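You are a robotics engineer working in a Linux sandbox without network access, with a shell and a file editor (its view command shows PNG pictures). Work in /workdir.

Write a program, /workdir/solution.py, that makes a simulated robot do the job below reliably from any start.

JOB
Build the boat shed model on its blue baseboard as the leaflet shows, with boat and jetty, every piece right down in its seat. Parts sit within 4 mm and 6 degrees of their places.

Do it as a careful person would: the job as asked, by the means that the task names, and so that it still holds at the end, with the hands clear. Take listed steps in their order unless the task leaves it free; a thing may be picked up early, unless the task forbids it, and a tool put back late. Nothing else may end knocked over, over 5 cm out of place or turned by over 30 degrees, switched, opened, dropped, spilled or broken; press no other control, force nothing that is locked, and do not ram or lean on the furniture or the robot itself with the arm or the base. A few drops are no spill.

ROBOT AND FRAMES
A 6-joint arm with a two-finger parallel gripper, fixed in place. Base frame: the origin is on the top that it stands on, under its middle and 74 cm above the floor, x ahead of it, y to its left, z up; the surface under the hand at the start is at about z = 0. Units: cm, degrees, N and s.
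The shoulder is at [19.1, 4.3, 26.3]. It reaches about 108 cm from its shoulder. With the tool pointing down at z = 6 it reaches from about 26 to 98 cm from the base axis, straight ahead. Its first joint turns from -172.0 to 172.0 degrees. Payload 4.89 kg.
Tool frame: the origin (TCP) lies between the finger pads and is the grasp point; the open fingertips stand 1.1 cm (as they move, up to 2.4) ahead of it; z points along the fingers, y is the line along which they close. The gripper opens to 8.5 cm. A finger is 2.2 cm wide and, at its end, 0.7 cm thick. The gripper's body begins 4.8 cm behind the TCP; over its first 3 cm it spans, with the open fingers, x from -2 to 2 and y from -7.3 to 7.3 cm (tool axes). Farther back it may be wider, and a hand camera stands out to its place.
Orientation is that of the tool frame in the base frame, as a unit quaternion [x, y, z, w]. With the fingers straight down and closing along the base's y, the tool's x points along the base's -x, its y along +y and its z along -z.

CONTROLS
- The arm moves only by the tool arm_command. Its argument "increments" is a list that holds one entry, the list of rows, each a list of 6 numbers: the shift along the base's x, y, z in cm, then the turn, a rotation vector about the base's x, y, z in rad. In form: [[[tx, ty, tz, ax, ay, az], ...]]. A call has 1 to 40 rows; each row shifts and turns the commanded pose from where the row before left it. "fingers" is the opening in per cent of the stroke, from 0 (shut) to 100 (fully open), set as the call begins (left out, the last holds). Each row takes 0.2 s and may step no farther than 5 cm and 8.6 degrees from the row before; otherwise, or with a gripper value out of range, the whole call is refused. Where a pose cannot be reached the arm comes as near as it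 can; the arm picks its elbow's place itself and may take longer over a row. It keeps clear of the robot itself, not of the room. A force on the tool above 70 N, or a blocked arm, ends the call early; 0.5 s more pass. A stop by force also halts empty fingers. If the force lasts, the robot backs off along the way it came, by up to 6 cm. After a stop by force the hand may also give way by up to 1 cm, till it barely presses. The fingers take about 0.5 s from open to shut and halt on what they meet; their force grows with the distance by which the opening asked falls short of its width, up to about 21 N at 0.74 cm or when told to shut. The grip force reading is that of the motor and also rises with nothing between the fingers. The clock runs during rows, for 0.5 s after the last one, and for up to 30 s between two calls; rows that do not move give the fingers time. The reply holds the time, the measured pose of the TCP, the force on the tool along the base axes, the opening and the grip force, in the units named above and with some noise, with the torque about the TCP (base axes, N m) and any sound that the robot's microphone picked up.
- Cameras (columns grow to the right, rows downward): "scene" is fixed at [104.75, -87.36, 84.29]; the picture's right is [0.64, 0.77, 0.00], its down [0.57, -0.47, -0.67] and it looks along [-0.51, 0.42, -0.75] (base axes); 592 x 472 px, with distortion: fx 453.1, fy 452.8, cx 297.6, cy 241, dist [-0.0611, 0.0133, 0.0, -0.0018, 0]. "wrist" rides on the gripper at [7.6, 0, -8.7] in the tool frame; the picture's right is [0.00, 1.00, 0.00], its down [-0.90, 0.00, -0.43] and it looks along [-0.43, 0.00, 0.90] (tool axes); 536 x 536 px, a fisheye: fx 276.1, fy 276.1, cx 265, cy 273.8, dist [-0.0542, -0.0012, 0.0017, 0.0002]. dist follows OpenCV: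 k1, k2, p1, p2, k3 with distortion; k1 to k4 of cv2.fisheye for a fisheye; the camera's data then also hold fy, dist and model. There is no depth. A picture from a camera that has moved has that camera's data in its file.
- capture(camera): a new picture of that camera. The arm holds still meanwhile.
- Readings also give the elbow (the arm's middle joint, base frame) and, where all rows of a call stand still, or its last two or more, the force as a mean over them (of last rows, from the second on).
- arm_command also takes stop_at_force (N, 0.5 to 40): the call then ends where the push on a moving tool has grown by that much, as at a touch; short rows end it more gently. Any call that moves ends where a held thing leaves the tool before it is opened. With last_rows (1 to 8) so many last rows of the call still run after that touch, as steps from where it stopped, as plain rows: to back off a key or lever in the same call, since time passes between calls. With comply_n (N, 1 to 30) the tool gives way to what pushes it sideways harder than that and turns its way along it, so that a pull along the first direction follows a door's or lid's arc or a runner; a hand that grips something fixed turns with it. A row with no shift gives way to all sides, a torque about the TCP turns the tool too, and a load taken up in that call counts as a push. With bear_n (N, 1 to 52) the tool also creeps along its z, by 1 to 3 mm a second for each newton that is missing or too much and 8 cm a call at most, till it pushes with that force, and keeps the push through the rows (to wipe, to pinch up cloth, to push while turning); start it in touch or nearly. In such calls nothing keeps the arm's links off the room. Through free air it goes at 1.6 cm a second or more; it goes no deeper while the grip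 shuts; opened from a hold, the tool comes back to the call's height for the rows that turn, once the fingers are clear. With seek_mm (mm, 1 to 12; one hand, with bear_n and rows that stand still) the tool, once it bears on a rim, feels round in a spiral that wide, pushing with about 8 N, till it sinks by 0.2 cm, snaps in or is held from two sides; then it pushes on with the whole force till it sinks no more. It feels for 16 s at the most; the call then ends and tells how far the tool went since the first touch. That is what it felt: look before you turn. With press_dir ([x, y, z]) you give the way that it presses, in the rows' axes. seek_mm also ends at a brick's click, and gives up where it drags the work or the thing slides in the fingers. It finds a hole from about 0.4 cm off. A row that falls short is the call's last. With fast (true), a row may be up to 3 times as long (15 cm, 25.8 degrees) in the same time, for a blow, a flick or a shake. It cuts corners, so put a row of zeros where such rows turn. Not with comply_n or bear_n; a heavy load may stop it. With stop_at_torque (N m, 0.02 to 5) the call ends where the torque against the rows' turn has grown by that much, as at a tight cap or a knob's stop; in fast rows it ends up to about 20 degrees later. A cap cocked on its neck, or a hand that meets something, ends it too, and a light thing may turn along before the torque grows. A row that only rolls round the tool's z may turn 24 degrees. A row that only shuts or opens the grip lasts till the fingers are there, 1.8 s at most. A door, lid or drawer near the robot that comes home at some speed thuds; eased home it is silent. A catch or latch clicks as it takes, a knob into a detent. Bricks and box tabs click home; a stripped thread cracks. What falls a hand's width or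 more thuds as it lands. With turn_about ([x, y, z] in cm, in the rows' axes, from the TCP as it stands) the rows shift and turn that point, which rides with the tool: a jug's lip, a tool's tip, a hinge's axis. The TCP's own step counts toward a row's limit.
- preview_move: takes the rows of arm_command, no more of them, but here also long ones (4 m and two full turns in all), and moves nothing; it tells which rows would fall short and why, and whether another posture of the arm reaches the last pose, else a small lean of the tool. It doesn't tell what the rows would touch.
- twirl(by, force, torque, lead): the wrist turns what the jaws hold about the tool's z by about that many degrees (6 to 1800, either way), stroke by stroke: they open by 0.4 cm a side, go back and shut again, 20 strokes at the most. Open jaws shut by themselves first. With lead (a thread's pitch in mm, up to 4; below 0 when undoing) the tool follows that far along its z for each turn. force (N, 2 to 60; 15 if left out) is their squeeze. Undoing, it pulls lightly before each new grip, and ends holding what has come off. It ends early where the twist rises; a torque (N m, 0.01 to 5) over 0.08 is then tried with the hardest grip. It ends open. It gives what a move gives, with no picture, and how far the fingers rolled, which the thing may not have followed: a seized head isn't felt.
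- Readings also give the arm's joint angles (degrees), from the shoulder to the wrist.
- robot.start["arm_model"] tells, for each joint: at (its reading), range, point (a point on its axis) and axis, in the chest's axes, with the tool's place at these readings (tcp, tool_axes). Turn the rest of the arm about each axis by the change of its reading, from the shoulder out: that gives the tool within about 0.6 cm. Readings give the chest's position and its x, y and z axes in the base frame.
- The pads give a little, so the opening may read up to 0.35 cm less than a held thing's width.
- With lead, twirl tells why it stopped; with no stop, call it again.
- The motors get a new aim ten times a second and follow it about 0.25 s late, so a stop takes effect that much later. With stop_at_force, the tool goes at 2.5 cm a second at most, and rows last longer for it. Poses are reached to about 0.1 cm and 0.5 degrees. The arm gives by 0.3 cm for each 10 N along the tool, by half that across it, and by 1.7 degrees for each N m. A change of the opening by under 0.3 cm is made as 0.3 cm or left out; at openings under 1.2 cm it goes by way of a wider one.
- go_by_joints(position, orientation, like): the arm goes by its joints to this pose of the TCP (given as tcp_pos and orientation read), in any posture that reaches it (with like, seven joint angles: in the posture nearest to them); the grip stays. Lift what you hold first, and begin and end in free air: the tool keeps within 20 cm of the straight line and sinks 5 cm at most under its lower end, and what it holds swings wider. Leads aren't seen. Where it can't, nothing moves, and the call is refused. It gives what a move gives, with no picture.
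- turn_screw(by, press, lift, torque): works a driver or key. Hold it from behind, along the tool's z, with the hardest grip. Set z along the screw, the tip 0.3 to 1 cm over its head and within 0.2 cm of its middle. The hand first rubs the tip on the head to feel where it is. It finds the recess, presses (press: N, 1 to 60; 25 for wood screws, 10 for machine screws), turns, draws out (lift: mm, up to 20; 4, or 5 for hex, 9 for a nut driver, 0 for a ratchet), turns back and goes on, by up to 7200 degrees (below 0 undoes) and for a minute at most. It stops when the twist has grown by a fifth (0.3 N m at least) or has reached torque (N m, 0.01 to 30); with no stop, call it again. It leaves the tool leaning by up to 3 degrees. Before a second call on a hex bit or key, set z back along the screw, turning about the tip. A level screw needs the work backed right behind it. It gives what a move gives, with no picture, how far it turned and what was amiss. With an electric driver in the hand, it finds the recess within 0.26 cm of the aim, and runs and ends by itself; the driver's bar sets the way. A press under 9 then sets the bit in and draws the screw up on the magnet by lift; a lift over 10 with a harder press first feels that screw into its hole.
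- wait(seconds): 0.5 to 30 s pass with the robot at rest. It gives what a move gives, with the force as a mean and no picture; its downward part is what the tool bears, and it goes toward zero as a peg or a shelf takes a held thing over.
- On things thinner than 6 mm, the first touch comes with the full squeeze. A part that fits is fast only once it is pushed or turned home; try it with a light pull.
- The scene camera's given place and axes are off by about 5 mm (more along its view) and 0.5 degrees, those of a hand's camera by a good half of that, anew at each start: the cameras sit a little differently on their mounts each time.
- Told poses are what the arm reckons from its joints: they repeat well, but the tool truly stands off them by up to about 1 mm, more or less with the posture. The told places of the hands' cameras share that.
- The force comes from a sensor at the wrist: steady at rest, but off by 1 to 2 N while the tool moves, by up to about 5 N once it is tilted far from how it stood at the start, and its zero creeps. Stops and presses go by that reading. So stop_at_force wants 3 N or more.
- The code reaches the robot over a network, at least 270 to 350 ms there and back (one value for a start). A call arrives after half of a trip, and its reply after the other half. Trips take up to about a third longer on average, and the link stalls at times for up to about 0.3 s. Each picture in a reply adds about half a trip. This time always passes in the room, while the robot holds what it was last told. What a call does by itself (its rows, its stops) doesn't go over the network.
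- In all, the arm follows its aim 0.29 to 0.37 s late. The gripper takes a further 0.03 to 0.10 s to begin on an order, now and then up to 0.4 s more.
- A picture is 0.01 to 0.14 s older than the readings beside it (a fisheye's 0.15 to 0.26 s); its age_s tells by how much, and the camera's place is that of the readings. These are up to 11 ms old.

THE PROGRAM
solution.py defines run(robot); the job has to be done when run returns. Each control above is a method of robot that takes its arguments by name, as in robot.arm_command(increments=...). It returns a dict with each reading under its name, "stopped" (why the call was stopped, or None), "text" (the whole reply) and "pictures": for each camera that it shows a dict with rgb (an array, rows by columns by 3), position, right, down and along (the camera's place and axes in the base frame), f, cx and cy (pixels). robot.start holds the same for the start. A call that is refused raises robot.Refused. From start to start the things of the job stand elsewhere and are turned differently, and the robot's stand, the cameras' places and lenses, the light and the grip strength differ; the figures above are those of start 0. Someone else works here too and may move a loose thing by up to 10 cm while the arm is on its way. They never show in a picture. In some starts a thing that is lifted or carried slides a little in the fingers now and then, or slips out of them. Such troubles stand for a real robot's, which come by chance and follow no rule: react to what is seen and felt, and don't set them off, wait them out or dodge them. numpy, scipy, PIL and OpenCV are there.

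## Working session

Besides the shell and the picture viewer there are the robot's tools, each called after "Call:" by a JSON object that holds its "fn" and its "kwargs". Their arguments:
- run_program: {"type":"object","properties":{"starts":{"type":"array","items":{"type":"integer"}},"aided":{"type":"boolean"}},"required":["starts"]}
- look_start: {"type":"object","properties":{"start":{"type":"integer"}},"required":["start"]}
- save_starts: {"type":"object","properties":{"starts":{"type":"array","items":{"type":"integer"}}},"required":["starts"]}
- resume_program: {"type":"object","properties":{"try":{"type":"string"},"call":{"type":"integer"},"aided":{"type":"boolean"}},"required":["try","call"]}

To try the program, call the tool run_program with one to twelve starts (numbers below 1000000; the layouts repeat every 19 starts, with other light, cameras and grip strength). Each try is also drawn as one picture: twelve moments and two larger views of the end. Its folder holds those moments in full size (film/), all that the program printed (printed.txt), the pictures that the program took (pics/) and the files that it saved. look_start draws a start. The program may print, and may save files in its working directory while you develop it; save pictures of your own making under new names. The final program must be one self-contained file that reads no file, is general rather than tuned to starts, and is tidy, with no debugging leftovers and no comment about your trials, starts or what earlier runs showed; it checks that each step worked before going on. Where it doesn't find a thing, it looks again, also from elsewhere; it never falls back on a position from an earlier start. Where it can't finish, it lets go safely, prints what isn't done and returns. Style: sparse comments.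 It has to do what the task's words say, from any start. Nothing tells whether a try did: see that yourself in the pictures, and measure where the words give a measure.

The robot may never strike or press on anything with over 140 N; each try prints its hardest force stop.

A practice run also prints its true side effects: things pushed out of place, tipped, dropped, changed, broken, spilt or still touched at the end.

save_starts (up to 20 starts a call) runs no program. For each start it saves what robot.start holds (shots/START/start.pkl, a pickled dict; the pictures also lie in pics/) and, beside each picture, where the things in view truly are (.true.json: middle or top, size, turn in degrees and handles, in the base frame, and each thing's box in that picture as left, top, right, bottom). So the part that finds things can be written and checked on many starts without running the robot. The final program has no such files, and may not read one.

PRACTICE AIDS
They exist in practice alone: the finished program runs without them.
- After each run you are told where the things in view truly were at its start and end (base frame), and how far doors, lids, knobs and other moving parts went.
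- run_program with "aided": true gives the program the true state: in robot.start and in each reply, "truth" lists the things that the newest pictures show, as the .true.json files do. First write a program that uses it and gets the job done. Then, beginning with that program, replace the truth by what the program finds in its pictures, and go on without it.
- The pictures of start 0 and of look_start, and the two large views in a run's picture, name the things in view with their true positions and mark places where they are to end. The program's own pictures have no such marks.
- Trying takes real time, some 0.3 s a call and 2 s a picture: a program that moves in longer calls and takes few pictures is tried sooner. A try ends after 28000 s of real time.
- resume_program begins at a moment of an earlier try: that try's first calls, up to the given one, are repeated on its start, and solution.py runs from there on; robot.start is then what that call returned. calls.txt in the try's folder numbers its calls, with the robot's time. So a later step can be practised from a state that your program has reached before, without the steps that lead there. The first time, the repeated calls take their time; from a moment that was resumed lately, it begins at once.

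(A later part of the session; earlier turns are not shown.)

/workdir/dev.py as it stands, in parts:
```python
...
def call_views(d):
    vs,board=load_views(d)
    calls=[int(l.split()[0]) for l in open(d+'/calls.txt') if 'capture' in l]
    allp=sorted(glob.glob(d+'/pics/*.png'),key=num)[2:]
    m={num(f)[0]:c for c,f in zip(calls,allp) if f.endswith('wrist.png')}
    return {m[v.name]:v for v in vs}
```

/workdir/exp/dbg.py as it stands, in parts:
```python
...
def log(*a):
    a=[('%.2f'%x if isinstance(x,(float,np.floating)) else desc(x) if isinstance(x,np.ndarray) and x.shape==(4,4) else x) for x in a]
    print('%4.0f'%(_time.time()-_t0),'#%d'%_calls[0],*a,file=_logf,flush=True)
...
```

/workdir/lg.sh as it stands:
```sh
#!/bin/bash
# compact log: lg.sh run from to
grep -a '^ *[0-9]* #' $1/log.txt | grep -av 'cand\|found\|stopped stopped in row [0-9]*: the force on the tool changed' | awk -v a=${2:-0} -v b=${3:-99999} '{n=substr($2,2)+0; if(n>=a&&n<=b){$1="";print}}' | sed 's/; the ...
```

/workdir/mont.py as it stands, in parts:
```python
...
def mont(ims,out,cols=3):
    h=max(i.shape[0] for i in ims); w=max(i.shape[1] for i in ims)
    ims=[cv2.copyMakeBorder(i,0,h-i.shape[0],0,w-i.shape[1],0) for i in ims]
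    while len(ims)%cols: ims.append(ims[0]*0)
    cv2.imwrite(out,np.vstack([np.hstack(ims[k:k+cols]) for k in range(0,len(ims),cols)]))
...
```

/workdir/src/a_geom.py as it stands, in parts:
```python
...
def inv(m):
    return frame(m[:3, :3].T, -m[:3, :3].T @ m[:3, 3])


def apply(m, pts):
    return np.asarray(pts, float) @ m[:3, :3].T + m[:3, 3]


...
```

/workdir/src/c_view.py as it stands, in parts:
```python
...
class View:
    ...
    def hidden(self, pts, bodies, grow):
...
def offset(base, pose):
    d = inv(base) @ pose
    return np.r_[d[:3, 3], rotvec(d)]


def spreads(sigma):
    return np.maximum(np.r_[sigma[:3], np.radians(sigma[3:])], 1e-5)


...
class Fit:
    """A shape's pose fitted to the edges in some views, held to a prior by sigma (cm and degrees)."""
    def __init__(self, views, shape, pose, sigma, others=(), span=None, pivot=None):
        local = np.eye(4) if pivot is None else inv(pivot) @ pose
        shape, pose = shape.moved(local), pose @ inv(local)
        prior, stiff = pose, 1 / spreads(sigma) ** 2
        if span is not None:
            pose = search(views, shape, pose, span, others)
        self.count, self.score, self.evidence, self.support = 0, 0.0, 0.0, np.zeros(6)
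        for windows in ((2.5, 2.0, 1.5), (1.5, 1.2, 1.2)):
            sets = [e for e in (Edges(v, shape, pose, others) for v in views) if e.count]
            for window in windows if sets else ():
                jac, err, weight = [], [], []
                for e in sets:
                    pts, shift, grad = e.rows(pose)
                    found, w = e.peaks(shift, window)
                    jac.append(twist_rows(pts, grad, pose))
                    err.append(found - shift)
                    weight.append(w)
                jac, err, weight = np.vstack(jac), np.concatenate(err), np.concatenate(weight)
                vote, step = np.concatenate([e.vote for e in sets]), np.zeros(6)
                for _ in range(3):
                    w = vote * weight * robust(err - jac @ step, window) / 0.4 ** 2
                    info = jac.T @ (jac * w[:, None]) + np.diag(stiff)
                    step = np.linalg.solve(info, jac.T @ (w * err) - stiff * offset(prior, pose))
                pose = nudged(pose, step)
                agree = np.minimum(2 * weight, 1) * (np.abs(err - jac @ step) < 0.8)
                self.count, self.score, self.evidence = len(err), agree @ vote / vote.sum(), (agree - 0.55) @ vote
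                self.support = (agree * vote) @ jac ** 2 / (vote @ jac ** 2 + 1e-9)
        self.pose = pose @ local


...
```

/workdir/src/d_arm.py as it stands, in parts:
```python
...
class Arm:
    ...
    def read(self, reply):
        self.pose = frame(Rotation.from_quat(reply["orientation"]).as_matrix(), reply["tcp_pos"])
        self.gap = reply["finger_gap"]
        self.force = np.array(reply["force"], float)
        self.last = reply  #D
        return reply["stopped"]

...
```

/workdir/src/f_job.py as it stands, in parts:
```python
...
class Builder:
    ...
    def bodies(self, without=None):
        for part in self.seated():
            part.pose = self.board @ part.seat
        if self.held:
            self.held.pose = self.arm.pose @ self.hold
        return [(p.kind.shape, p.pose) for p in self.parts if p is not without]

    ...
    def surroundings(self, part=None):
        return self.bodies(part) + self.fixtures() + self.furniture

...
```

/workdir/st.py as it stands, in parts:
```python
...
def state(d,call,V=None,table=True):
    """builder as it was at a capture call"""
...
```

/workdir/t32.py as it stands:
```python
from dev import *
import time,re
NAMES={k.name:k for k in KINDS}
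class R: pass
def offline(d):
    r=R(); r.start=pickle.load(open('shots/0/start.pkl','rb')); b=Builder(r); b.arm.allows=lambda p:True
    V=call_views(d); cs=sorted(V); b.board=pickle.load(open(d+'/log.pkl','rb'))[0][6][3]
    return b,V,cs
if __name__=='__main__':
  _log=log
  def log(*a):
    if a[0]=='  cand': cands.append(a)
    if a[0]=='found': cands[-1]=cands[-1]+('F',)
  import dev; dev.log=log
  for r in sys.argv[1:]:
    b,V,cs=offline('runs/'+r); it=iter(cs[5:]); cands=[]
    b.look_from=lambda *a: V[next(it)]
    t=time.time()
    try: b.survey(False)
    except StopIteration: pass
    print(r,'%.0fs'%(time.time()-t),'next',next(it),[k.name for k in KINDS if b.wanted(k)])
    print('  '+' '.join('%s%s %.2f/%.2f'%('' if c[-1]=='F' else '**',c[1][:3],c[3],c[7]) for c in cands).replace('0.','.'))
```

```bash
cd /workdir && cat dev.py st.py mont.py | head -120; ./lg.sh runs/024_start94 256 470 150 | grep -v ' board \| hold ' | cut -c1-150 | head -150
```

```text
import json,glob,pickle,sys,os
src="".join(open(f).read() for f in sorted(glob.glob("/workdir/src/*.py")))
log=lambda *a: print(*[("%.2f"%x if isinstance(x,(float,np.floating)) else desc(x) if isinstance(x,np.ndarray) and x.shape==(4,4) else x) for x in a])
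exec(compile(src,'core','exec'))
np.set_printoptions(precision=3,suppress=True,linewidth=160)
from mont import mont
def pic(png):
    p=json.load(open(png[:-4]+'.json')); p['rgb']=cv2.imread(png)[:,:,::-1].copy(); return p
def overlay(v,items,sc=4,pad=20,others=(),gam=.75,dots=True):
    es=[Edges(v,s,p,others) for s,p in items]; es=[e for e in es if e.count]
    uv=np.vstack([e.uv for e in es]); lo=np.maximum(uv.min(0)-pad,0).astype(int); hi=np.minimum(uv.max(0)+pad,v.size).astype(int)
    im=v.img[lo[1]:hi[1],lo[0]:hi[0],::-1]; im=(255*(im/255)**gam).astype(np.uint8)
    if sc>20: sc=sc/max(im.shape[:2])
    im=cv2.resize(im,None,fx=sc,fy=sc,interpolation=cv2.INTER_CUBIC)
    for e in es if dots else ():
        f,w=e.peaks(np.zeros(e.count),1.5)
        for u,ff,ww in zip(e.uv,f,w):
            q=((u-lo+.5)*sc-.5)*16
            cv2.circle(im,(int(q[0]),int(q[1])),20,(0,255,0) if (ww>.2 and abs(ff)<.8) else (255,0,255),-1,cv2.LINE_AA,4)
    return im
def desc(m): return 'pos %s yaw %.2f tilt %s'%(np.round(m[:3,3],3),yaw_of(m),np.round(np.degrees(m[:2,2]),2))
def gridded(v,F,xr,yr,res,step=1,gam=.75):
    xs=np.arange(xr[0],xr[1],res); ys=np.arange(yr[1],yr[0],-res)
    P=apply(F,np.stack(np.broadcast_arrays(xs[None,:],ys[:,None],0.),-1)); uv=v.project(P).astype(np.float32)
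    im=cv2.remap(v.img,uv[...,0],uv[...,1],cv2.INTER_CUBIC).clip(0,255)[:,:,::-1]; im=(255*(im/255.)**gam).astype(np.uint8).copy()
    for x in np.arange(np.ceil(xr[0]),xr[1],step):
        for y in np.arange(np.ceil(yr[0]),yr[1],step):
            cv2.circle(im,(int(round((x-xr[0])/res)),int(round((yr[1]-y)/res))),1,(0,0,255) if (x%5 or y%5) else (0,255,255),-1)
        cv2.putText(im,'%g'%x,(int((x-xr[0])/res)-8,12),0,.4,(255,255,255),1)
    for y in np.arange(np.ceil(yr[0]),yr[1],step): cv2.putText(im,'%g'%y,(2,int((yr[1]-y)/res)+4),0,.4,(255,255,255),1)
    return im
XZ=frame(np.array([[1,0,0],[0,0,-1],[0,1,0.]]))
num=lambda f:(int(os.path.basename(f).split('_')[0]),f)
def load_views(d,recal=True):
    log,mount,board=pickle.load(open(d+'/log.pkl','rb'))[:3]
    fs=sorted(glob.glob(d+'/pics/*wrist.png'),key=num)[1:]
    vs=[]
    for f,(p,g,*more) in zip(fs,log):
        v=View(pic(f),mount,[(hand_shape(round(g,1)),p)]); v.tool=p; v.more=more; v.name=num(f)[0]; vs.append(v)
    if recal and len(log[0])>3 and os.path.exists(d+"/log.txt"):
        mount[:]=np.eye(4); calibrate(vs[1:5],BOARD,log[1][3],mount)
    return vs,board
def call_views(d):
    vs,board=load_views(d)
    calls=[int(l.split()[0]) for l in open(d+'/calls.txt') if 'capture' in l]
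    allp=sorted(glob.glob(d+'/pics/*.png'),key=num)[2:]
    m={num(f)[0]:c for c,f in zip(calls,allp) if f.endswith('wrist.png')}
    return {m[v.name]:v for v in vs}
from t32 import *
import dev
def state(d,call,V=None,table=True):
    """builder as it was at a capture call"""
    r=R(); r.start=pickle.load(open('shots/0/start.pkl','rb')); b=Builder(r); b.arm.allows=lambda p:True
    V=V or call_views(d); v=V[call]; hold,b.board,parts,racks=v.more
    b.arm.pose=b.arm.aim=v.tool; b.arm.mount=v.mount
    for name,pose,step,seat,held in parts:
        p=Part(NAMES[name],pose); p.step,p.seat=step,seat; b.parts.append(p)
        if held: b.held,b.hold,b.gripped=p,hold,hold
    ks=[k for k in KINDS if k.rack for _ in range(sum(s is k for s,_ in STEPS))]
    b.racks=[(k.rack,m) for k,m in zip(ks,racks)]
    cs=sorted(V)
    if table:
        vs=[V[c] for c in cs[5:12]]; area=around(V[cs[6]].more[1][:3,3],62)
        b.table=Table(vs,area,b.arm.shoulder); b.furniture.append((PARTITION,b.table.back)); b.find_leaflet(vs,area)
    return b,V
import sys,glob,cv2,numpy as np
def mont(ims,out,cols=3):
    h=max(i.shape[0] for i in ims); w=max(i.shape[1] for i in ims)
    ims=[cv2.copyMakeBorder(i,0,h-i.shape[0],0,w-i.shape[1],0) for i in ims]
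    while len(ims)%cols: ims.append(ims[0]*0)
    cv2.imwrite(out,np.vstack([np.hstack(ims[k:k+cols]) for k in range(0,len(ims),cols)]))
if __name__=='__main__':
    d,a,b=sys.argv[1],int(sys.argv[2]),int(sys.argv[3]); sc=float(sys.argv[4]) if len(sys.argv)>4 else 1; cols=int(sys.argv[5]) if len(sys.argv)>5 else 3
    fs=sorted(glob.glob(d+'/pics/*wrist.png'))[a:b]; ims=[]
    for f in fs:
        i=cv2.imread(f)[:440]; i=cv2.resize(i,None,fx=sc,fy=sc,interpolation=cv2.INTER_CUBIC); i=(255*(i/255.)**.8).astype(np.uint8)
        cv2.putText(i,f.split('/')[-1][:4],(3,20),0,.7,(0,255,255),2); ims.append(i)
    mont(ims,'tmp/o.png',cols)
 #256 truth-est [ 0.06 0.04 -0.07] tilt 3 0.27
 #256 SLID
 #258 left [-0.02 0.13 2.25 -0.02 0.12 2.26] [-0.3 0. -0.2]
 #259 left [0.07 0.06 1.89 0.07 0.05 1.9 ] [-0.1 0.4 -0.7]
 #259 left [0.07 0.06 1.89 0.07 0.05 1.9 ] [-0.1 0.4 -0.7]
 #260 truth-est [-0.11 -0.01 -0.01] tilt 0 0.35
 #260 left [0.07 0.08 1.91 0.07 0.07 1.91] [-0.1 0.4 -0.7]
 #260 left [0.1 0.07 1.9 0.1 0.05 1.9 ] [-0.1 0.4 -0.7]
 #260 NOT IN
 #262 truth-est [-0.09 0.04 0.07] tilt 0 0.06
 #265 left [-0.05 -0.16 2.32 -0.05 -0.16 2.32] [ 0. -0.2 -0.5]
 #266 left [-0.09 -0.15 2.1 -0.09 -0.15 2.09] [-0.2 -0.4 0.4]
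 #266 left [-0.09 -0.15 2.1 -0.09 -0.15 2.09] [-0.2 -0.4 0.4]
 #267 truth-est [-0.06 -0.01 -0.01] tilt 0 0.40
 #267 left [ 0.06 -0.13 2.15 0.06 -0.13 2.16] [-0.2 -0.4 0.4]
 #267 left [ 0.05 -0.13 2.17 0.05 -0.14 2.18] [-0.2 -0.4 0.4]
 #267 NOT IN
 #269 truth-est [-0.16 0.04 0.01] tilt 0 0.39
 #269 SLID
 #273 left [ 0.33 -0.02 2.24 0.33 -0.02 2.24] [ 0.1 -0.4 -0.5]
 #274 left [ 0.33 -0.01 2.2 0.33 -0.01 2.2 ] [ 0.3 -0.4 0.6]
 #274 left [ 0.33 -0.01 2.2 0.33 -0.01 2.2 ] [ 0.3 -0.4 0.6]
 #275 truth-est [-0.16 -0.04 0.07] tilt 0 0.22
 #275 left [ 0.33 -0.03 2.19 0.33 -0.03 2.19] [ 0.3 -0.4 0.6]
 #275 left [ 0.32 -0.01 2.2 0.32 -0.01 2.2 ] [ 0.3 -0.4 0.6]
 #275 NOT IN
 #277 truth-est [-0.19 -0.06 0.05] tilt 0 0.20
 #280 left [-0.29 0.02 2.24 -0.29 0.02 2.24] [ 0.1 0. -0.1]
 #281 left [-0.31 0.03 2.24 -0.31 0.03 2.24] [0. 0.1 0.2]
 #281 left [-0.31 0.03 2.24 -0.31 0.03 2.24] [0. 0.1 0.2]
 #282 truth-est [-0.17 0.03 0.1 ] tilt 0 0.24
 #282 left [-0.48 0.06 2.13 -0.48 0.06 2.12] [0. 0.1 0.2]
 #282 left [-0.35 0.05 2.17 -0.35 0.05 2.17] [0. 0.1 0.2]
 #282 NOT IN
 #284 truth-est [-0.06 0.04 -0. ] tilt 0 0.50
 #284 SLID
 #287 left [0.12 0.18 2.22 0.12 0.18 2.21] [-0.2 -0.2 -0.6]
 #288 left [-0.01 0.06 1.98 -0.01 0.06 1.97] [ 1.1 -1. -0.4]
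 #288 left [-0.01 0.06 1.98 -0.01 0.06 1.97] [ 1.1 -1. -0.4]
 #289 truth-est [-0.09 -0.01 0.07] tilt 0 0.41
 #289 left [-0.03 0.09 1.98 -0.03 0.09 1.97] [ 1.1 -1. -0.4]
 #289 left [-0. 0.09 2.02 -0. 0.09 2.01] [ 1.1 -1. -0.4]
 #289 NOT IN
 #291 truth-est [-0.05 -0.01 0.05] tilt 0 0.24
 #292 left [-0.14 -0.1 2.27 -0.14 -0.11 2.27] [-0.3 -0.1 -0.5]
 #293 left [-0.17 -0.09 2.2 -0.17 -0.11 2.2 ] [-0.1 -0.2 0.3]
 #293 left [-0.17 -0.09 2.2 -0.17 -0.11 2.2 ] [-0.1 -0.2 0.3]
 #294 truth-est [-0.08 0.04 0.07] tilt 1 0.08
 #294 SLID
 #294 left [-0.23 -0.17 2.13 -0.23 -0.18 2.13] [-0.1 -0.2 0.3]
 #294 left [-0.23 -0.17 2.13 -0.23 -0.18 2.13] [-0.1 -0.2 0.3]
 #294 NOT IN
 #296 truth-est [-0.07 0. 0. ] tilt 1 0.18
 #296 SLID
 #297 left [ 0.14 -0.12 2.18 0.14 -0.13 2.18] [-0.2 -0.2 -0.5]
 #298 left [ 0.05 -0.06 1.93 0.05 -0.08 1.93] [ 0.3 -0.2 -0.4]
 #298 left [ 0.05 -0.06 1.93 0.05 -0.08 1.93] [ 0.3 -0.2 -0.4]
 #299 truth-est [-0.09 -0.03 0.01] tilt 1 0.19
 #299 left [ 0.06 -0.04 1.96 0.06 -0.05 1.96] [ 0.3 -0.2 -0.4]
 #299 left [ 0.04 -0.06 1.92 0.04 -0.08 1.92] [ 0.3 -0.2 -0.4]
 #299 NOT IN
 #301 truth-est [-0.18 -0. 0.08] tilt 1 0.59
 #302 left [-0.15 0.12 2.31 -0.15 0.11 2.31] [ 0. -0.1 -0.9]
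 #303 left [-0.15 0.13 2.22 -0.15 0.12 2.22] [0.1 0.2 0. ]
 #303 left [-0.15 0.13 2.22 -0.15 0.12 2.22] [0.1 0.2 0. ]
 #304 truth-est [-0.23 -0.03 0.1 ] tilt 0 0.26
 #304 left [-0.27 0.15 2.2 -0.27 0.14 2.19] [0.1 0.2 0. ]
 #304 left [-0.23 0.08 2.16 -0.23 0.07 2.15] [0.1 0.2 0. ]
 #304 NOT IN
 #305 TROUBLE the post would not go into its seat
 #306 places [(np.float64(3.5), 0), (np.float64(3.3), 0), (np.float64(3.2), 0), (np.float64(3.0), 0), (np.float64(3.2), 0), (np.float64(3.3), 0), (np.
 #309 truth-est [-0.07 0.05 0.04] tilt 0 0.24
 #309 measured [ 0.04 0. -0.1 0.07 -0.45 -0.18] 0.85 167
 #311 staged [-0.01 -0.00 0.32 | yaw -0.2 tilt 0.2 0.1] [22.52 -63.22 0.00 | yaw 90.0 tilt 0.0 0.0] stopped in row 14: the force on the tool changed b
 #325 sits window wall [-0.02 0.08 0.00 | yaw -0.1 tilt -0.0 -0.5] 0.86 1079 0.09
 #325 sits window wall [0.01 0.03 0.02 | yaw -0.1 tilt -0.1 -0.2] 0.87 938 0.04
 #325 sits door wall [0.01 0.02 -0.01 | yaw -0.2 tilt 0.3 -0.5] 0.78 1342 0.04
 #325 sits boat [-0.01 -0.04 0.01 | yaw -0.2 tilt 0.0 0.3] 0.86 1405 0.05
 #325 sits jetty [-0.05 -0.03 -0.00 | yaw 0.0 tilt -0.0 0.2] 0.86 919 0.06
 #326 plan post ((0, 0, 8.5), 0, 0, 0.0, 0.0) 3.60 True
 #329 refit post [-0.07 0.02 0.00 | yaw -0.5 tilt -0.0 -0.0] 0.82 216 [0.99 0.74 1. 0.64 0.98 0.97]
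 #332 gripped 1.39 [ 0.3 -0.1 0.6] [0.01 -0.00 -0.01 | yaw 0.2 tilt -0.1 0.3]
 #333 insert 5 0.80
 #335 aim reset 6.11 38.94
 #335 stopped stopped in row 4: the held thing left the tool
 #335 TROUBLE the post slipped out of the fingers
 #360 sits window wall [-0.01 0.10 0.01 | yaw -0.1 tilt 0.1 -0.6] 0.83 1088 0.10
 #360 sits window wall [0.03 0.03 0.02 | yaw -0.3 tilt 0.0 -0.3] 0.81 944 0.06
 #360 sits door wall [-0.00 0.05 -0.01 | yaw -0.3 tilt 0.4 -0.5] 0.77 1341 0.06
 #360 sits boat [-0.00 -0.05 0.02 | yaw -0.2 tilt -0.0 0.5] 0.86 1406 0.06
 #360 sits jetty [-0.05 -0.07 0.02 | yaw -0.0 tilt -0.0 0.8] 0.86 918 0.09
 #361 plan post ((0, 0, 8.5), 0, 0, 0.0, 0.0) 3.60 True
 #364 refit post [-0.03 -0.01 0.03 | yaw -1.1 tilt 0.0 0.0] 0.98 217 [0.98 1. 1. 0.99 0.99 0.96]
 #367 gripped 1.39 [-0.1 -0.2 0.3] [0.01 0.01 0.01 | yaw -0.1 tilt 0.1 0.0]
 #368 insert 5 0.80
 #371 truth-est [-0.03 -0.02 -0.07] tilt 0 0.18
 #374 truth-est [-0.06 -0.04 -0.1 ] tilt 0 0.28
 #374 SLID
 #379 left [ 0.01 -0.04 2.27 0.01 -0.04 2.27] [ 0.5 0.3 -0.1]
 #380 left [-0.04 0.03 0.83 -0.04 0.02 0.83] [ 0.9 -0.9 -0.2]
 #380 left [-0.04 0.03 0.83 -0.04 0.02 0.83] [ 0.9 -0.9 -0.2]
 #381 truth-est [-0.08 -0. -0.01] tilt 0 0.09
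 #381 left [-0.04 0.04 0.73 -0.04 0.03 0.73] [ 0.9 -0.9 -0.2]
 #384 sits post [0.01 0.02 0.24 | yaw 0.1 tilt 0.4 -0.1] 0.79 183 0.24
 #385 plan post ((0, 0, 7.2), 0, 0, 0.0, 0.0) 3.60 True
 #388 refit post [-0.02 -0.05 -0.00 | yaw -4.5 tilt -0.0 0.0] 0.91 198 [0.99 0.91 1. 0.85 0.99 0.94]
 #391 gripped 1.39 [ 0. -0.2 0.8] [0.03 -0.03 0.00 | yaw -0.1 tilt 0.1 0.0]
 #392 insert 6 0.00
 #395 truth-est [-0.1 -0.03 -0.09] tilt 0 0.36
 #398 truth-est [-0.12 0. -0.04] tilt 0 0.11
 #399 left [-0.04 -0.01 2.24 -0.04 -0. 2.23] [0. 0. 0.3]
 #401 left [-0.03 0.01 0.1 -0.03 0.01 0.09] [0.1 0.1 1.2]
 #401 left [-0.03 0.01 0.1 -0.03 0.01 0.09] [0.1 0.1 1.2]
 #402 truth-est [-0.02 -0. 0. ] tilt 0 0.11
 #402 left [0. 0.01 0.09 0. 0.01 0.09] [0.1 0.1 1.2]
 #405 sits post [-0.00 0.02 0.03 | yaw 0.0 tilt -0.2 -0.1] 0.86 181 0.04
 #406 plan post ((0, 0, 7.2), 0, 0, 0.0, 0.0) 2.70 True
 #409 refit post [-0.01 -0.01 0.01 | yaw -1.2 tilt -0.0 -0.0] 0.93 190 [0.93 1. 1. 1. 0.91 0.96]
 #412 gripped 1.39 [0.3 0.1 0.3] [-0.01 -0.04 -0.00 | yaw -0.2 tilt 0.0 0.1]
 #413 insert 7 0.00
 #416 truth-est [-0.06 0.01 -0.08] tilt 0 0.11
 #419 truth-est [-0.09 -0.01 0.05] tilt 0 0.36
 #422 left [0.04 0.02 2.2 0.04 0.02 2.2 ] [ 0. -0.2 -0.1]
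 #423 left [0.09 0. 0.16 0.09 0. 0.17] [-0.1 0.3 0.2]
 #424 left [0.07 0.02 0.16 0.07 0.02 0.16] [0.2 0.3 0.5]
 #425 truth-est [-0.13 -0.04 0.06] tilt 0 0.19
 #425 left [ 0.01 -0. 0.12 0.01 -0.01 0.11] [0.2 0.3 0.5]
 #428 sits post [0.00 -0.01 0.13 | yaw -0.2 tilt 0.0 0.1] 0.97 184 0.13
 #429 plan post ((0, 0, 7.2), 0, 0, 0.0, 0.0) 3.60 True
 #432 refit post [-0.01 -0.03 0.00 | yaw -0.5 tilt -0.0 0.0] 0.89 189 [1. 0.87 1. 0.81 1. 0.93]
 #435 gripped 1.39 [0.1 0.1 0.5] [-0.00 -0.03 -0.04 | yaw 0.2 tilt -0.1 -0.1]
 #436 insert 8 0.00
 #439 truth-est [-0.11 0.02 -0.07] tilt 0 0.06
 #442 truth-est [0.02 0.05 0.01] tilt 0 0.31
 #443 left [-0. -0.02 2.29 -0. -0.02 2.3 ] [ 0.1 -0.1 0.2]
 #444 left [-0.01 -0.12 1.97 -0.01 -0.12 1.98] [ 0.6 0.4 -0.4]
 #444 left [-0.01 -0.12 1.97 -0.01 -0.12 1.98] [ 0.6 0.4 -0.4]
 #445 truth-est [-0.15 0. 0.1 ] tilt 0 0.35
 #445 left [0.01 0.01 1.95 0.01 0.01 1.95] [ 0.6 0.4 -0.4]
 #445 left [-0.03 -0.03 1.8 -0.03 -0.03 1.8 ] [ 0.6 0.4 -0.4]
 #445 NOT IN
 #447 truth-est [-0.03 -0. 0.06] tilt 0 0.27
 #450 left [-0.04 -0. 2.29 -0.05 -0. 2.29] [-0.3 0.2 -0.2]
 #452 left [-0.07 0.03 0.16 -0.07 0.03 0.16] [-0.6 0.1 1.1]
 #453 left [-0.06 0. 0.16 -0.06 0. 0.16] [-0.3 -0.1 1.3]
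 #454 truth-est [0. 0. 0.09] tilt 1 0.22
 #454 left [-0.01 -0.04 0.14 -0.02 -0.04 0.15] [-0.3 -0.1 1.3]
 #457 sits post [-0.01 -0.01 -0.01 | yaw -0.0 tilt 0.0 -0.1] 0.78 182 0.02
 #458 plan post ((0, 0, 7.2), 0, 0, 0.0, 0.0) 3.60 True
 #461 refit post [-0.01 -0.05 -0.02 | yaw -0.3 tilt 0.0 0.0] 0.89 190 [1. 0.83 1. 0.74 1. 1. ]
```

```bash
cd /workdir && cat > t60.py <<'E'
from st import *
d='runs/024_start94'
V=call_views(d)
ims=[]
for c in map(int,sys.argv[1:]):
    v=V[c]; hold,board,parts,racks=v.more
    im=v.img[150:420,150:400,::-1]; im=(255*(im/255)**.75).astype(np.uint8); im=cv2.resize(im,None,fx=2.4,fy=2.4,interpolation=cv2.INTER_CUBIC)
    cv2.putText(im,str(c),(3,20),0,.7,(0,255,255),2); ims.append(im)
mont(ims,'tmp/o.png',3)
E
OMP_NUM_THREADS=1 python3 t60.py 228 231 234 262 269 374
```

```text
(no output)
```

View /workdir/tmp/o.png

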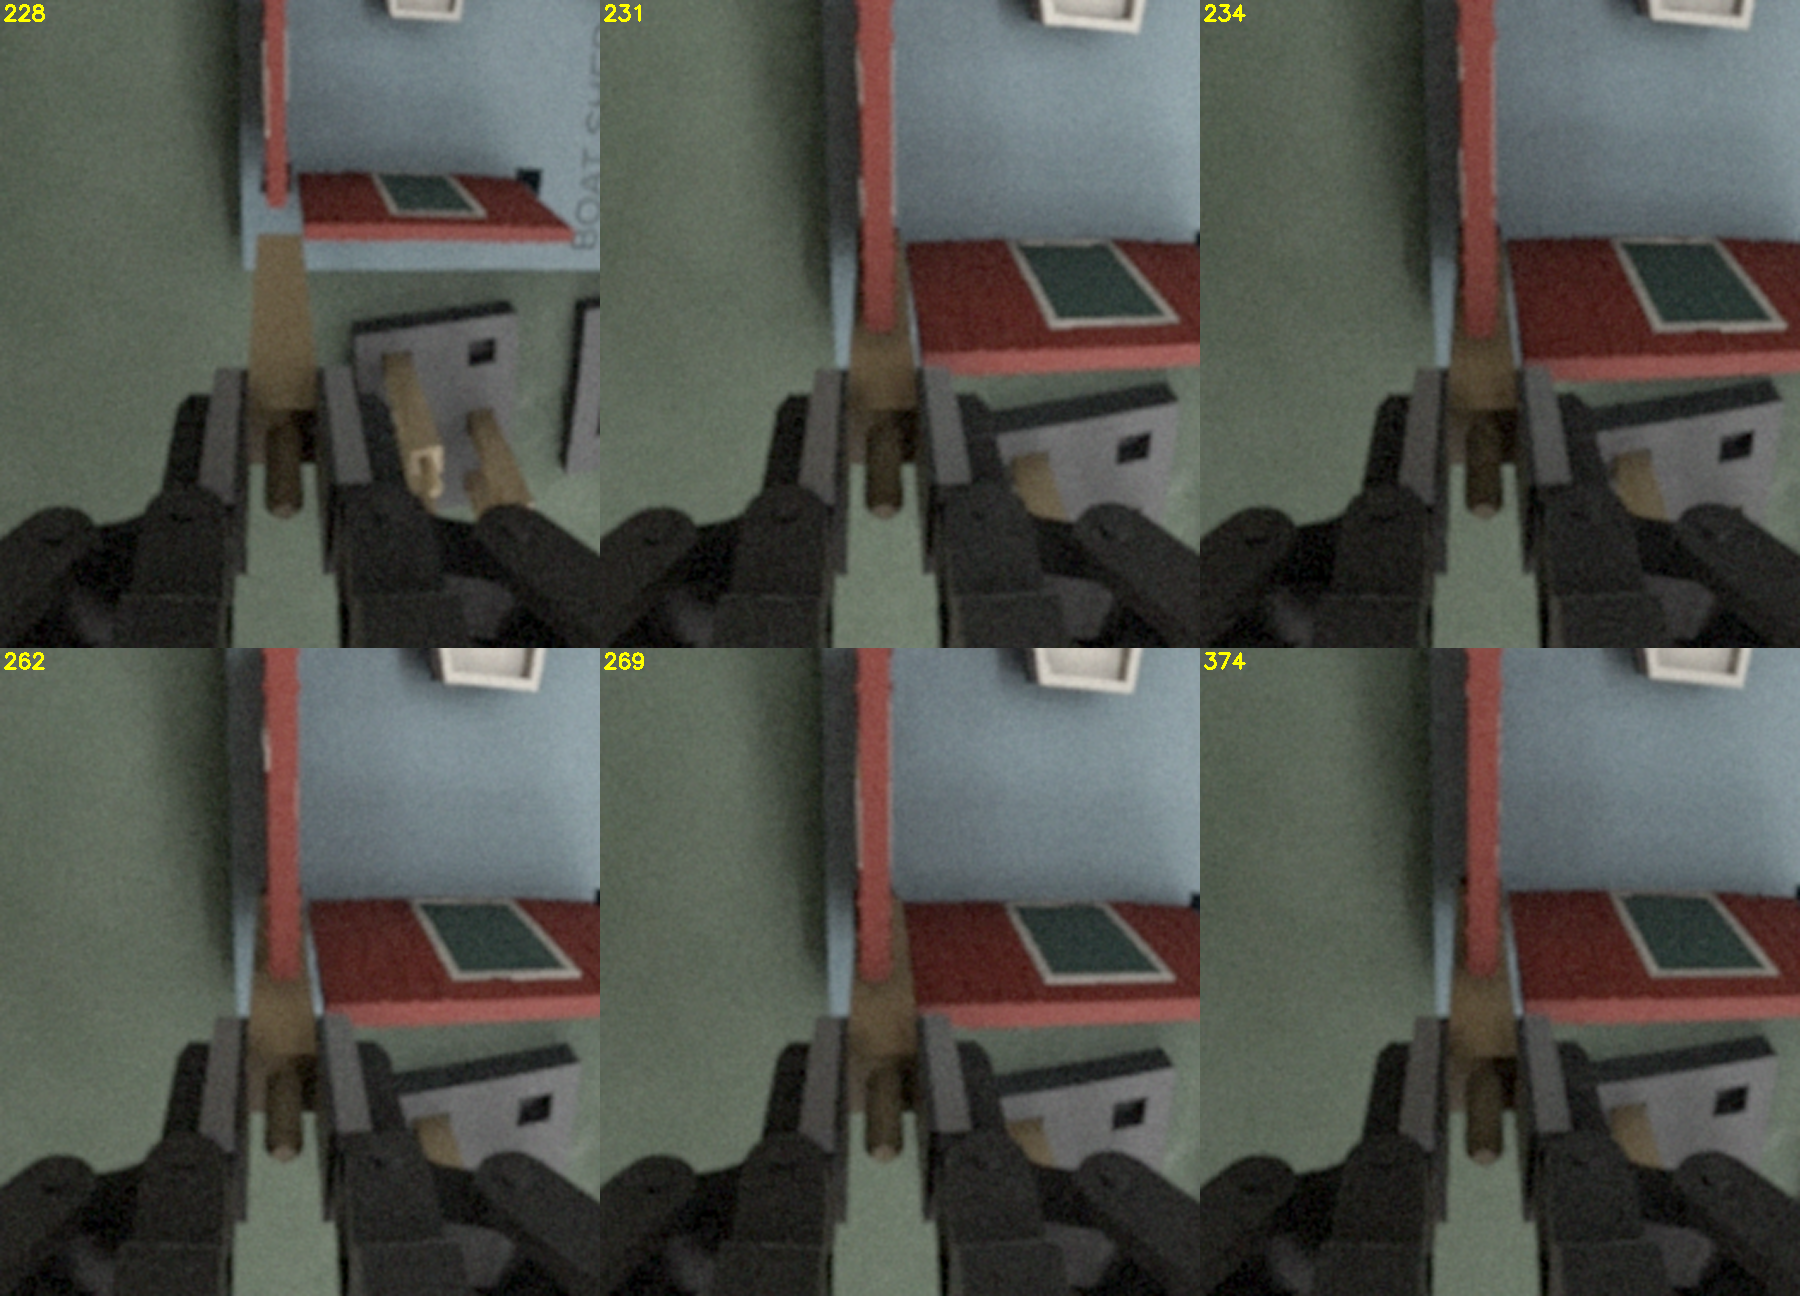

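```bash
cd /workdir && python3 - <<'E'
s=open('src/c_view.py').read()
s=s.replace("""                self.support = (agree * vote) @ jac ** 2 / (vote @ jac ** 2 + 1e-9)
""","""                self.support = (agree * vote) @ jac ** 2 / (vote @ jac ** 2 + 1e-9)
                self.doubt = np.sqrt(np.diag(np.linalg.inv(info)))
""")
s=s.replace("""        self.count, self.score, self.evidence, self.support = 0, 0.0, 0.0, np.zeros(6)
""","""        self.count, self.score, self.evidence, self.support, self.doubt = 0, 0.0, 0.0, np.zeros(6), spreads(sigma)
""")
open('src/c_view.py','w').write(s)
E
cat > t61.py <<'E'
from st import *
import re
for d in sys.argv[1:]:
    d='runs/'+d
    L=[l for l in open(d+'/log.txt',errors='ignore')]
    calls=[int(l.split()[1][1:]) for l in L if 'SLID' in l]
    if not calls: continue
    V=call_views(d)
    for c in calls:
        if c not in V: continue
        b,_=state(d,c,V,False)
        if not b.held: continue
        b.width=b.held.kind.grips[0].width; v=V[c]
        part,pads,pose=b.held,b.pads(),b.arm.pose@b.gripped
        b.bodies()
        steady, swung = (Fit([v], part.kind.shape, pose, (0.05, 0.08, 0.5, 0.15, pitch, 0.15), b.surroundings(part), (0, 0.15, 1.0, 0, span, 0), pads) for pitch, span in ((0.35, 0), (4, 10)))
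        tr=[l for l in L if ' #%d '%c in l and 'truth-est' in l]
        o=offset(pads, swung.pose @ inv(pose) @ pads)
        print(d[5:],c,part.kind.name,'z %.1f'%(inv(b.board)@pose)[2,3],'pitch %.1f dz %.2f sd %.2f'%(np.degrees(o[4]),o[2],np.degrees(swung.doubt[4])),'sc %.2f %.2f sup %.2f %.2f'%(steady.score,swung.score,steady.support[4],swung.support[4]),'hid',v.hidden(apply(pose,part.kind.keys),b.surroundings(part),0).astype(int),tr[0].split('truth-est')[1].strip() if tr else '',flush=True)
E
export OMP_NUM_THREADS=1; python3 t61.py 024_start94 > tmp/a.txt & python3 t61.py $(ls runs | grep '^024' | grep -v 94) > tmp/b.txt; wait; cat tmp/a.txt tmp/b.txt
```

```text
024_start94 207 window wall z 0.1 pitch -0.1 dz -0.11 sd 0.13 sc 0.76 0.78 sup 1.00 1.00 hid [0 0] [-0.08  0.01  0.24] tilt 0 0.31
024_start94 231 post z 0.5 pitch 0.7 dz -0.00 sd 0.96 sc 0.82 0.72 sup 0.23 0.03 hid [1 1] [-0.01  0.06  0.07] tilt 0 0.30
024_start94 234 post z 0.1 pitch -5.4 dz 0.00 sd 0.29 sc 0.77 0.85 sup 0.04 0.72 hid [1 1] [-0.09 -0.03 -0.01] tilt 1 0.03
024_start94 236 post z 0.5 pitch 1.7 dz -0.00 sd 0.37 sc 0.75 0.83 sup 0.05 0.47 hid [1 1] [ 0.25  0.01 -0.01] tilt 1 5.43
024_start94 250 post z 0.5 pitch -3.7 dz -0.03 sd 0.31 sc 0.69 0.79 sup 0.10 0.63 hid [1 1] [-0.03  0.06 -0.08] tilt 0 0.10
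024_start94 256 post z 0.4 pitch -1.5 dz -0.05 sd 0.30 sc 0.70 0.75 sup 0.07 0.57 hid [1 1] [ 0.06  0.04 -0.07] tilt 3 0.27
024_start94 269 post z 0.4 pitch -1.7 dz -0.09 sd 0.24 sc 0.76 0.85 sup 0.04 0.91 hid [1 1] [-0.16  0.04  0.01] tilt 0 0.39
024_start94 284 post z 0.5 pitch -0.1 dz -0.03 sd 0.26 sc 0.84 0.84 sup 0.67 0.67 hid [1 1] [-0.06  0.04 -0.  ] tilt 0 0.50
024_start94 294 post z 0.2 pitch -0.2 dz 0.02 sd 0.40 sc 0.81 0.81 sup 0.27 0.27 hid [1 1] [-0.08  0.04  0.07] tilt 1 0.08
024_start94 296 post z 0.5 pitch 0.4 dz -0.01 sd 0.29 sc 0.82 0.85 sup 0.30 0.61 hid [1 1] [-0.07  0.    0.  ] tilt 1 0.18
024_start94 374 post z 0.5 pitch -2.4 dz -0.02 sd 0.23 sc 0.74 0.83 sup 0.35 0.98 hid [1 1] [-0.06 -0.04 -0.1 ] tilt 0 0.28
024_start79 406 truss z 11.4 pitch -0.1 dz 0.50 sd 0.07 sc 0.98 0.98 sup 1.00 1.00 hid [0 0] [-0.03  0.04  0.44] tilt 0 0.21
024_start80 189 post z 0.4 pitch -1.3 dz -0.03 sd 0.29 sc 0.71 0.78 sup 0.19 0.72 hid [1 1] [-0.03 -0.03 -0.12] tilt 0 0.21
024_start80 226 post z 0.5 pitch -2.7 dz -0.13 sd 0.32 sc 0.70 0.65 sup 0.30 0.55 hid [1 1] [ 0.03  0.   -0.04] tilt 1 0.18
024_start80 233 post z 0.2 pitch 1.1 dz 0.08 sd 0.31 sc 0.72 0.78 sup 0.21 0.57 hid [1 1] [ 0.08 -0.07  0.06] tilt 1 0.57
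024_start81 123 boat z 3.6 pitch 0.2 dz -0.53 sd 0.24 sc 0.94 0.94 sup 0.99 0.99 hid [0 0] [-0.02 -0.03 -0.39] tilt 1 0.45
024_start81 537 truss z 9.5 pitch -0.2 dz 0.69 sd 0.07 sc 0.99 0.99 sup 1.00 1.00 hid [0 0] 
024_start81 646 purlin z 14.3 pitch 1.6 dz 0.14 sd 0.31 sc 0.51 0.76 sup 0.03 0.11 hid [1 1] 
024_start83 631 purlin z 14.9 pitch -2.4 dz 0.10 sd 0.95 sc 0.70 0.82 sup 0.45 0.84 hid [0 0] 
024_start83 633 purlin z 16.4 pitch -1.4 dz 0.40 sd 1.10 sc 0.42 0.53 sup 0.43 0.68 hid [0 0] 
024_start83 638 purlin z 14.4 pitch 3.0 dz -0.56 sd 0.74 sc 0.75 0.58 sup 0.75 0.63 hid [1 1] 
024_start83 640 purlin z 16.4 pitch -0.7 dz 0.33 sd 1.03 sc 0.74 0.77 sup 0.78 0.82 hid [0 0] 
024_start85 170 window wall z 9.0 pitch 0.1 dz 0.50 sd 0.15 sc 0.75 0.75 sup 0.92 0.92 hid [0 0] [ 0.06 -0.04  0.5 ] tilt 0 0.40
024_start86 218 post z 0.4 pitch 1.2 dz 0.01 sd 0.35 sc 0.71 0.72 sup 0.27 0.46 hid [1 1] [-0.    0.05  0.02] tilt 1 0.11
024_start92 479 truss z 17.2 pitch -1.1 dz 0.34 sd 0.08 sc 0.99 0.98 sup 1.00 0.92 hid [0 0] 
024_start92 597 purlin z 14.5 pitch -1.1 dz 0.03 sd 0.88 sc 0.82 0.84 sup 0.84 0.85 hid [1 1] 
```

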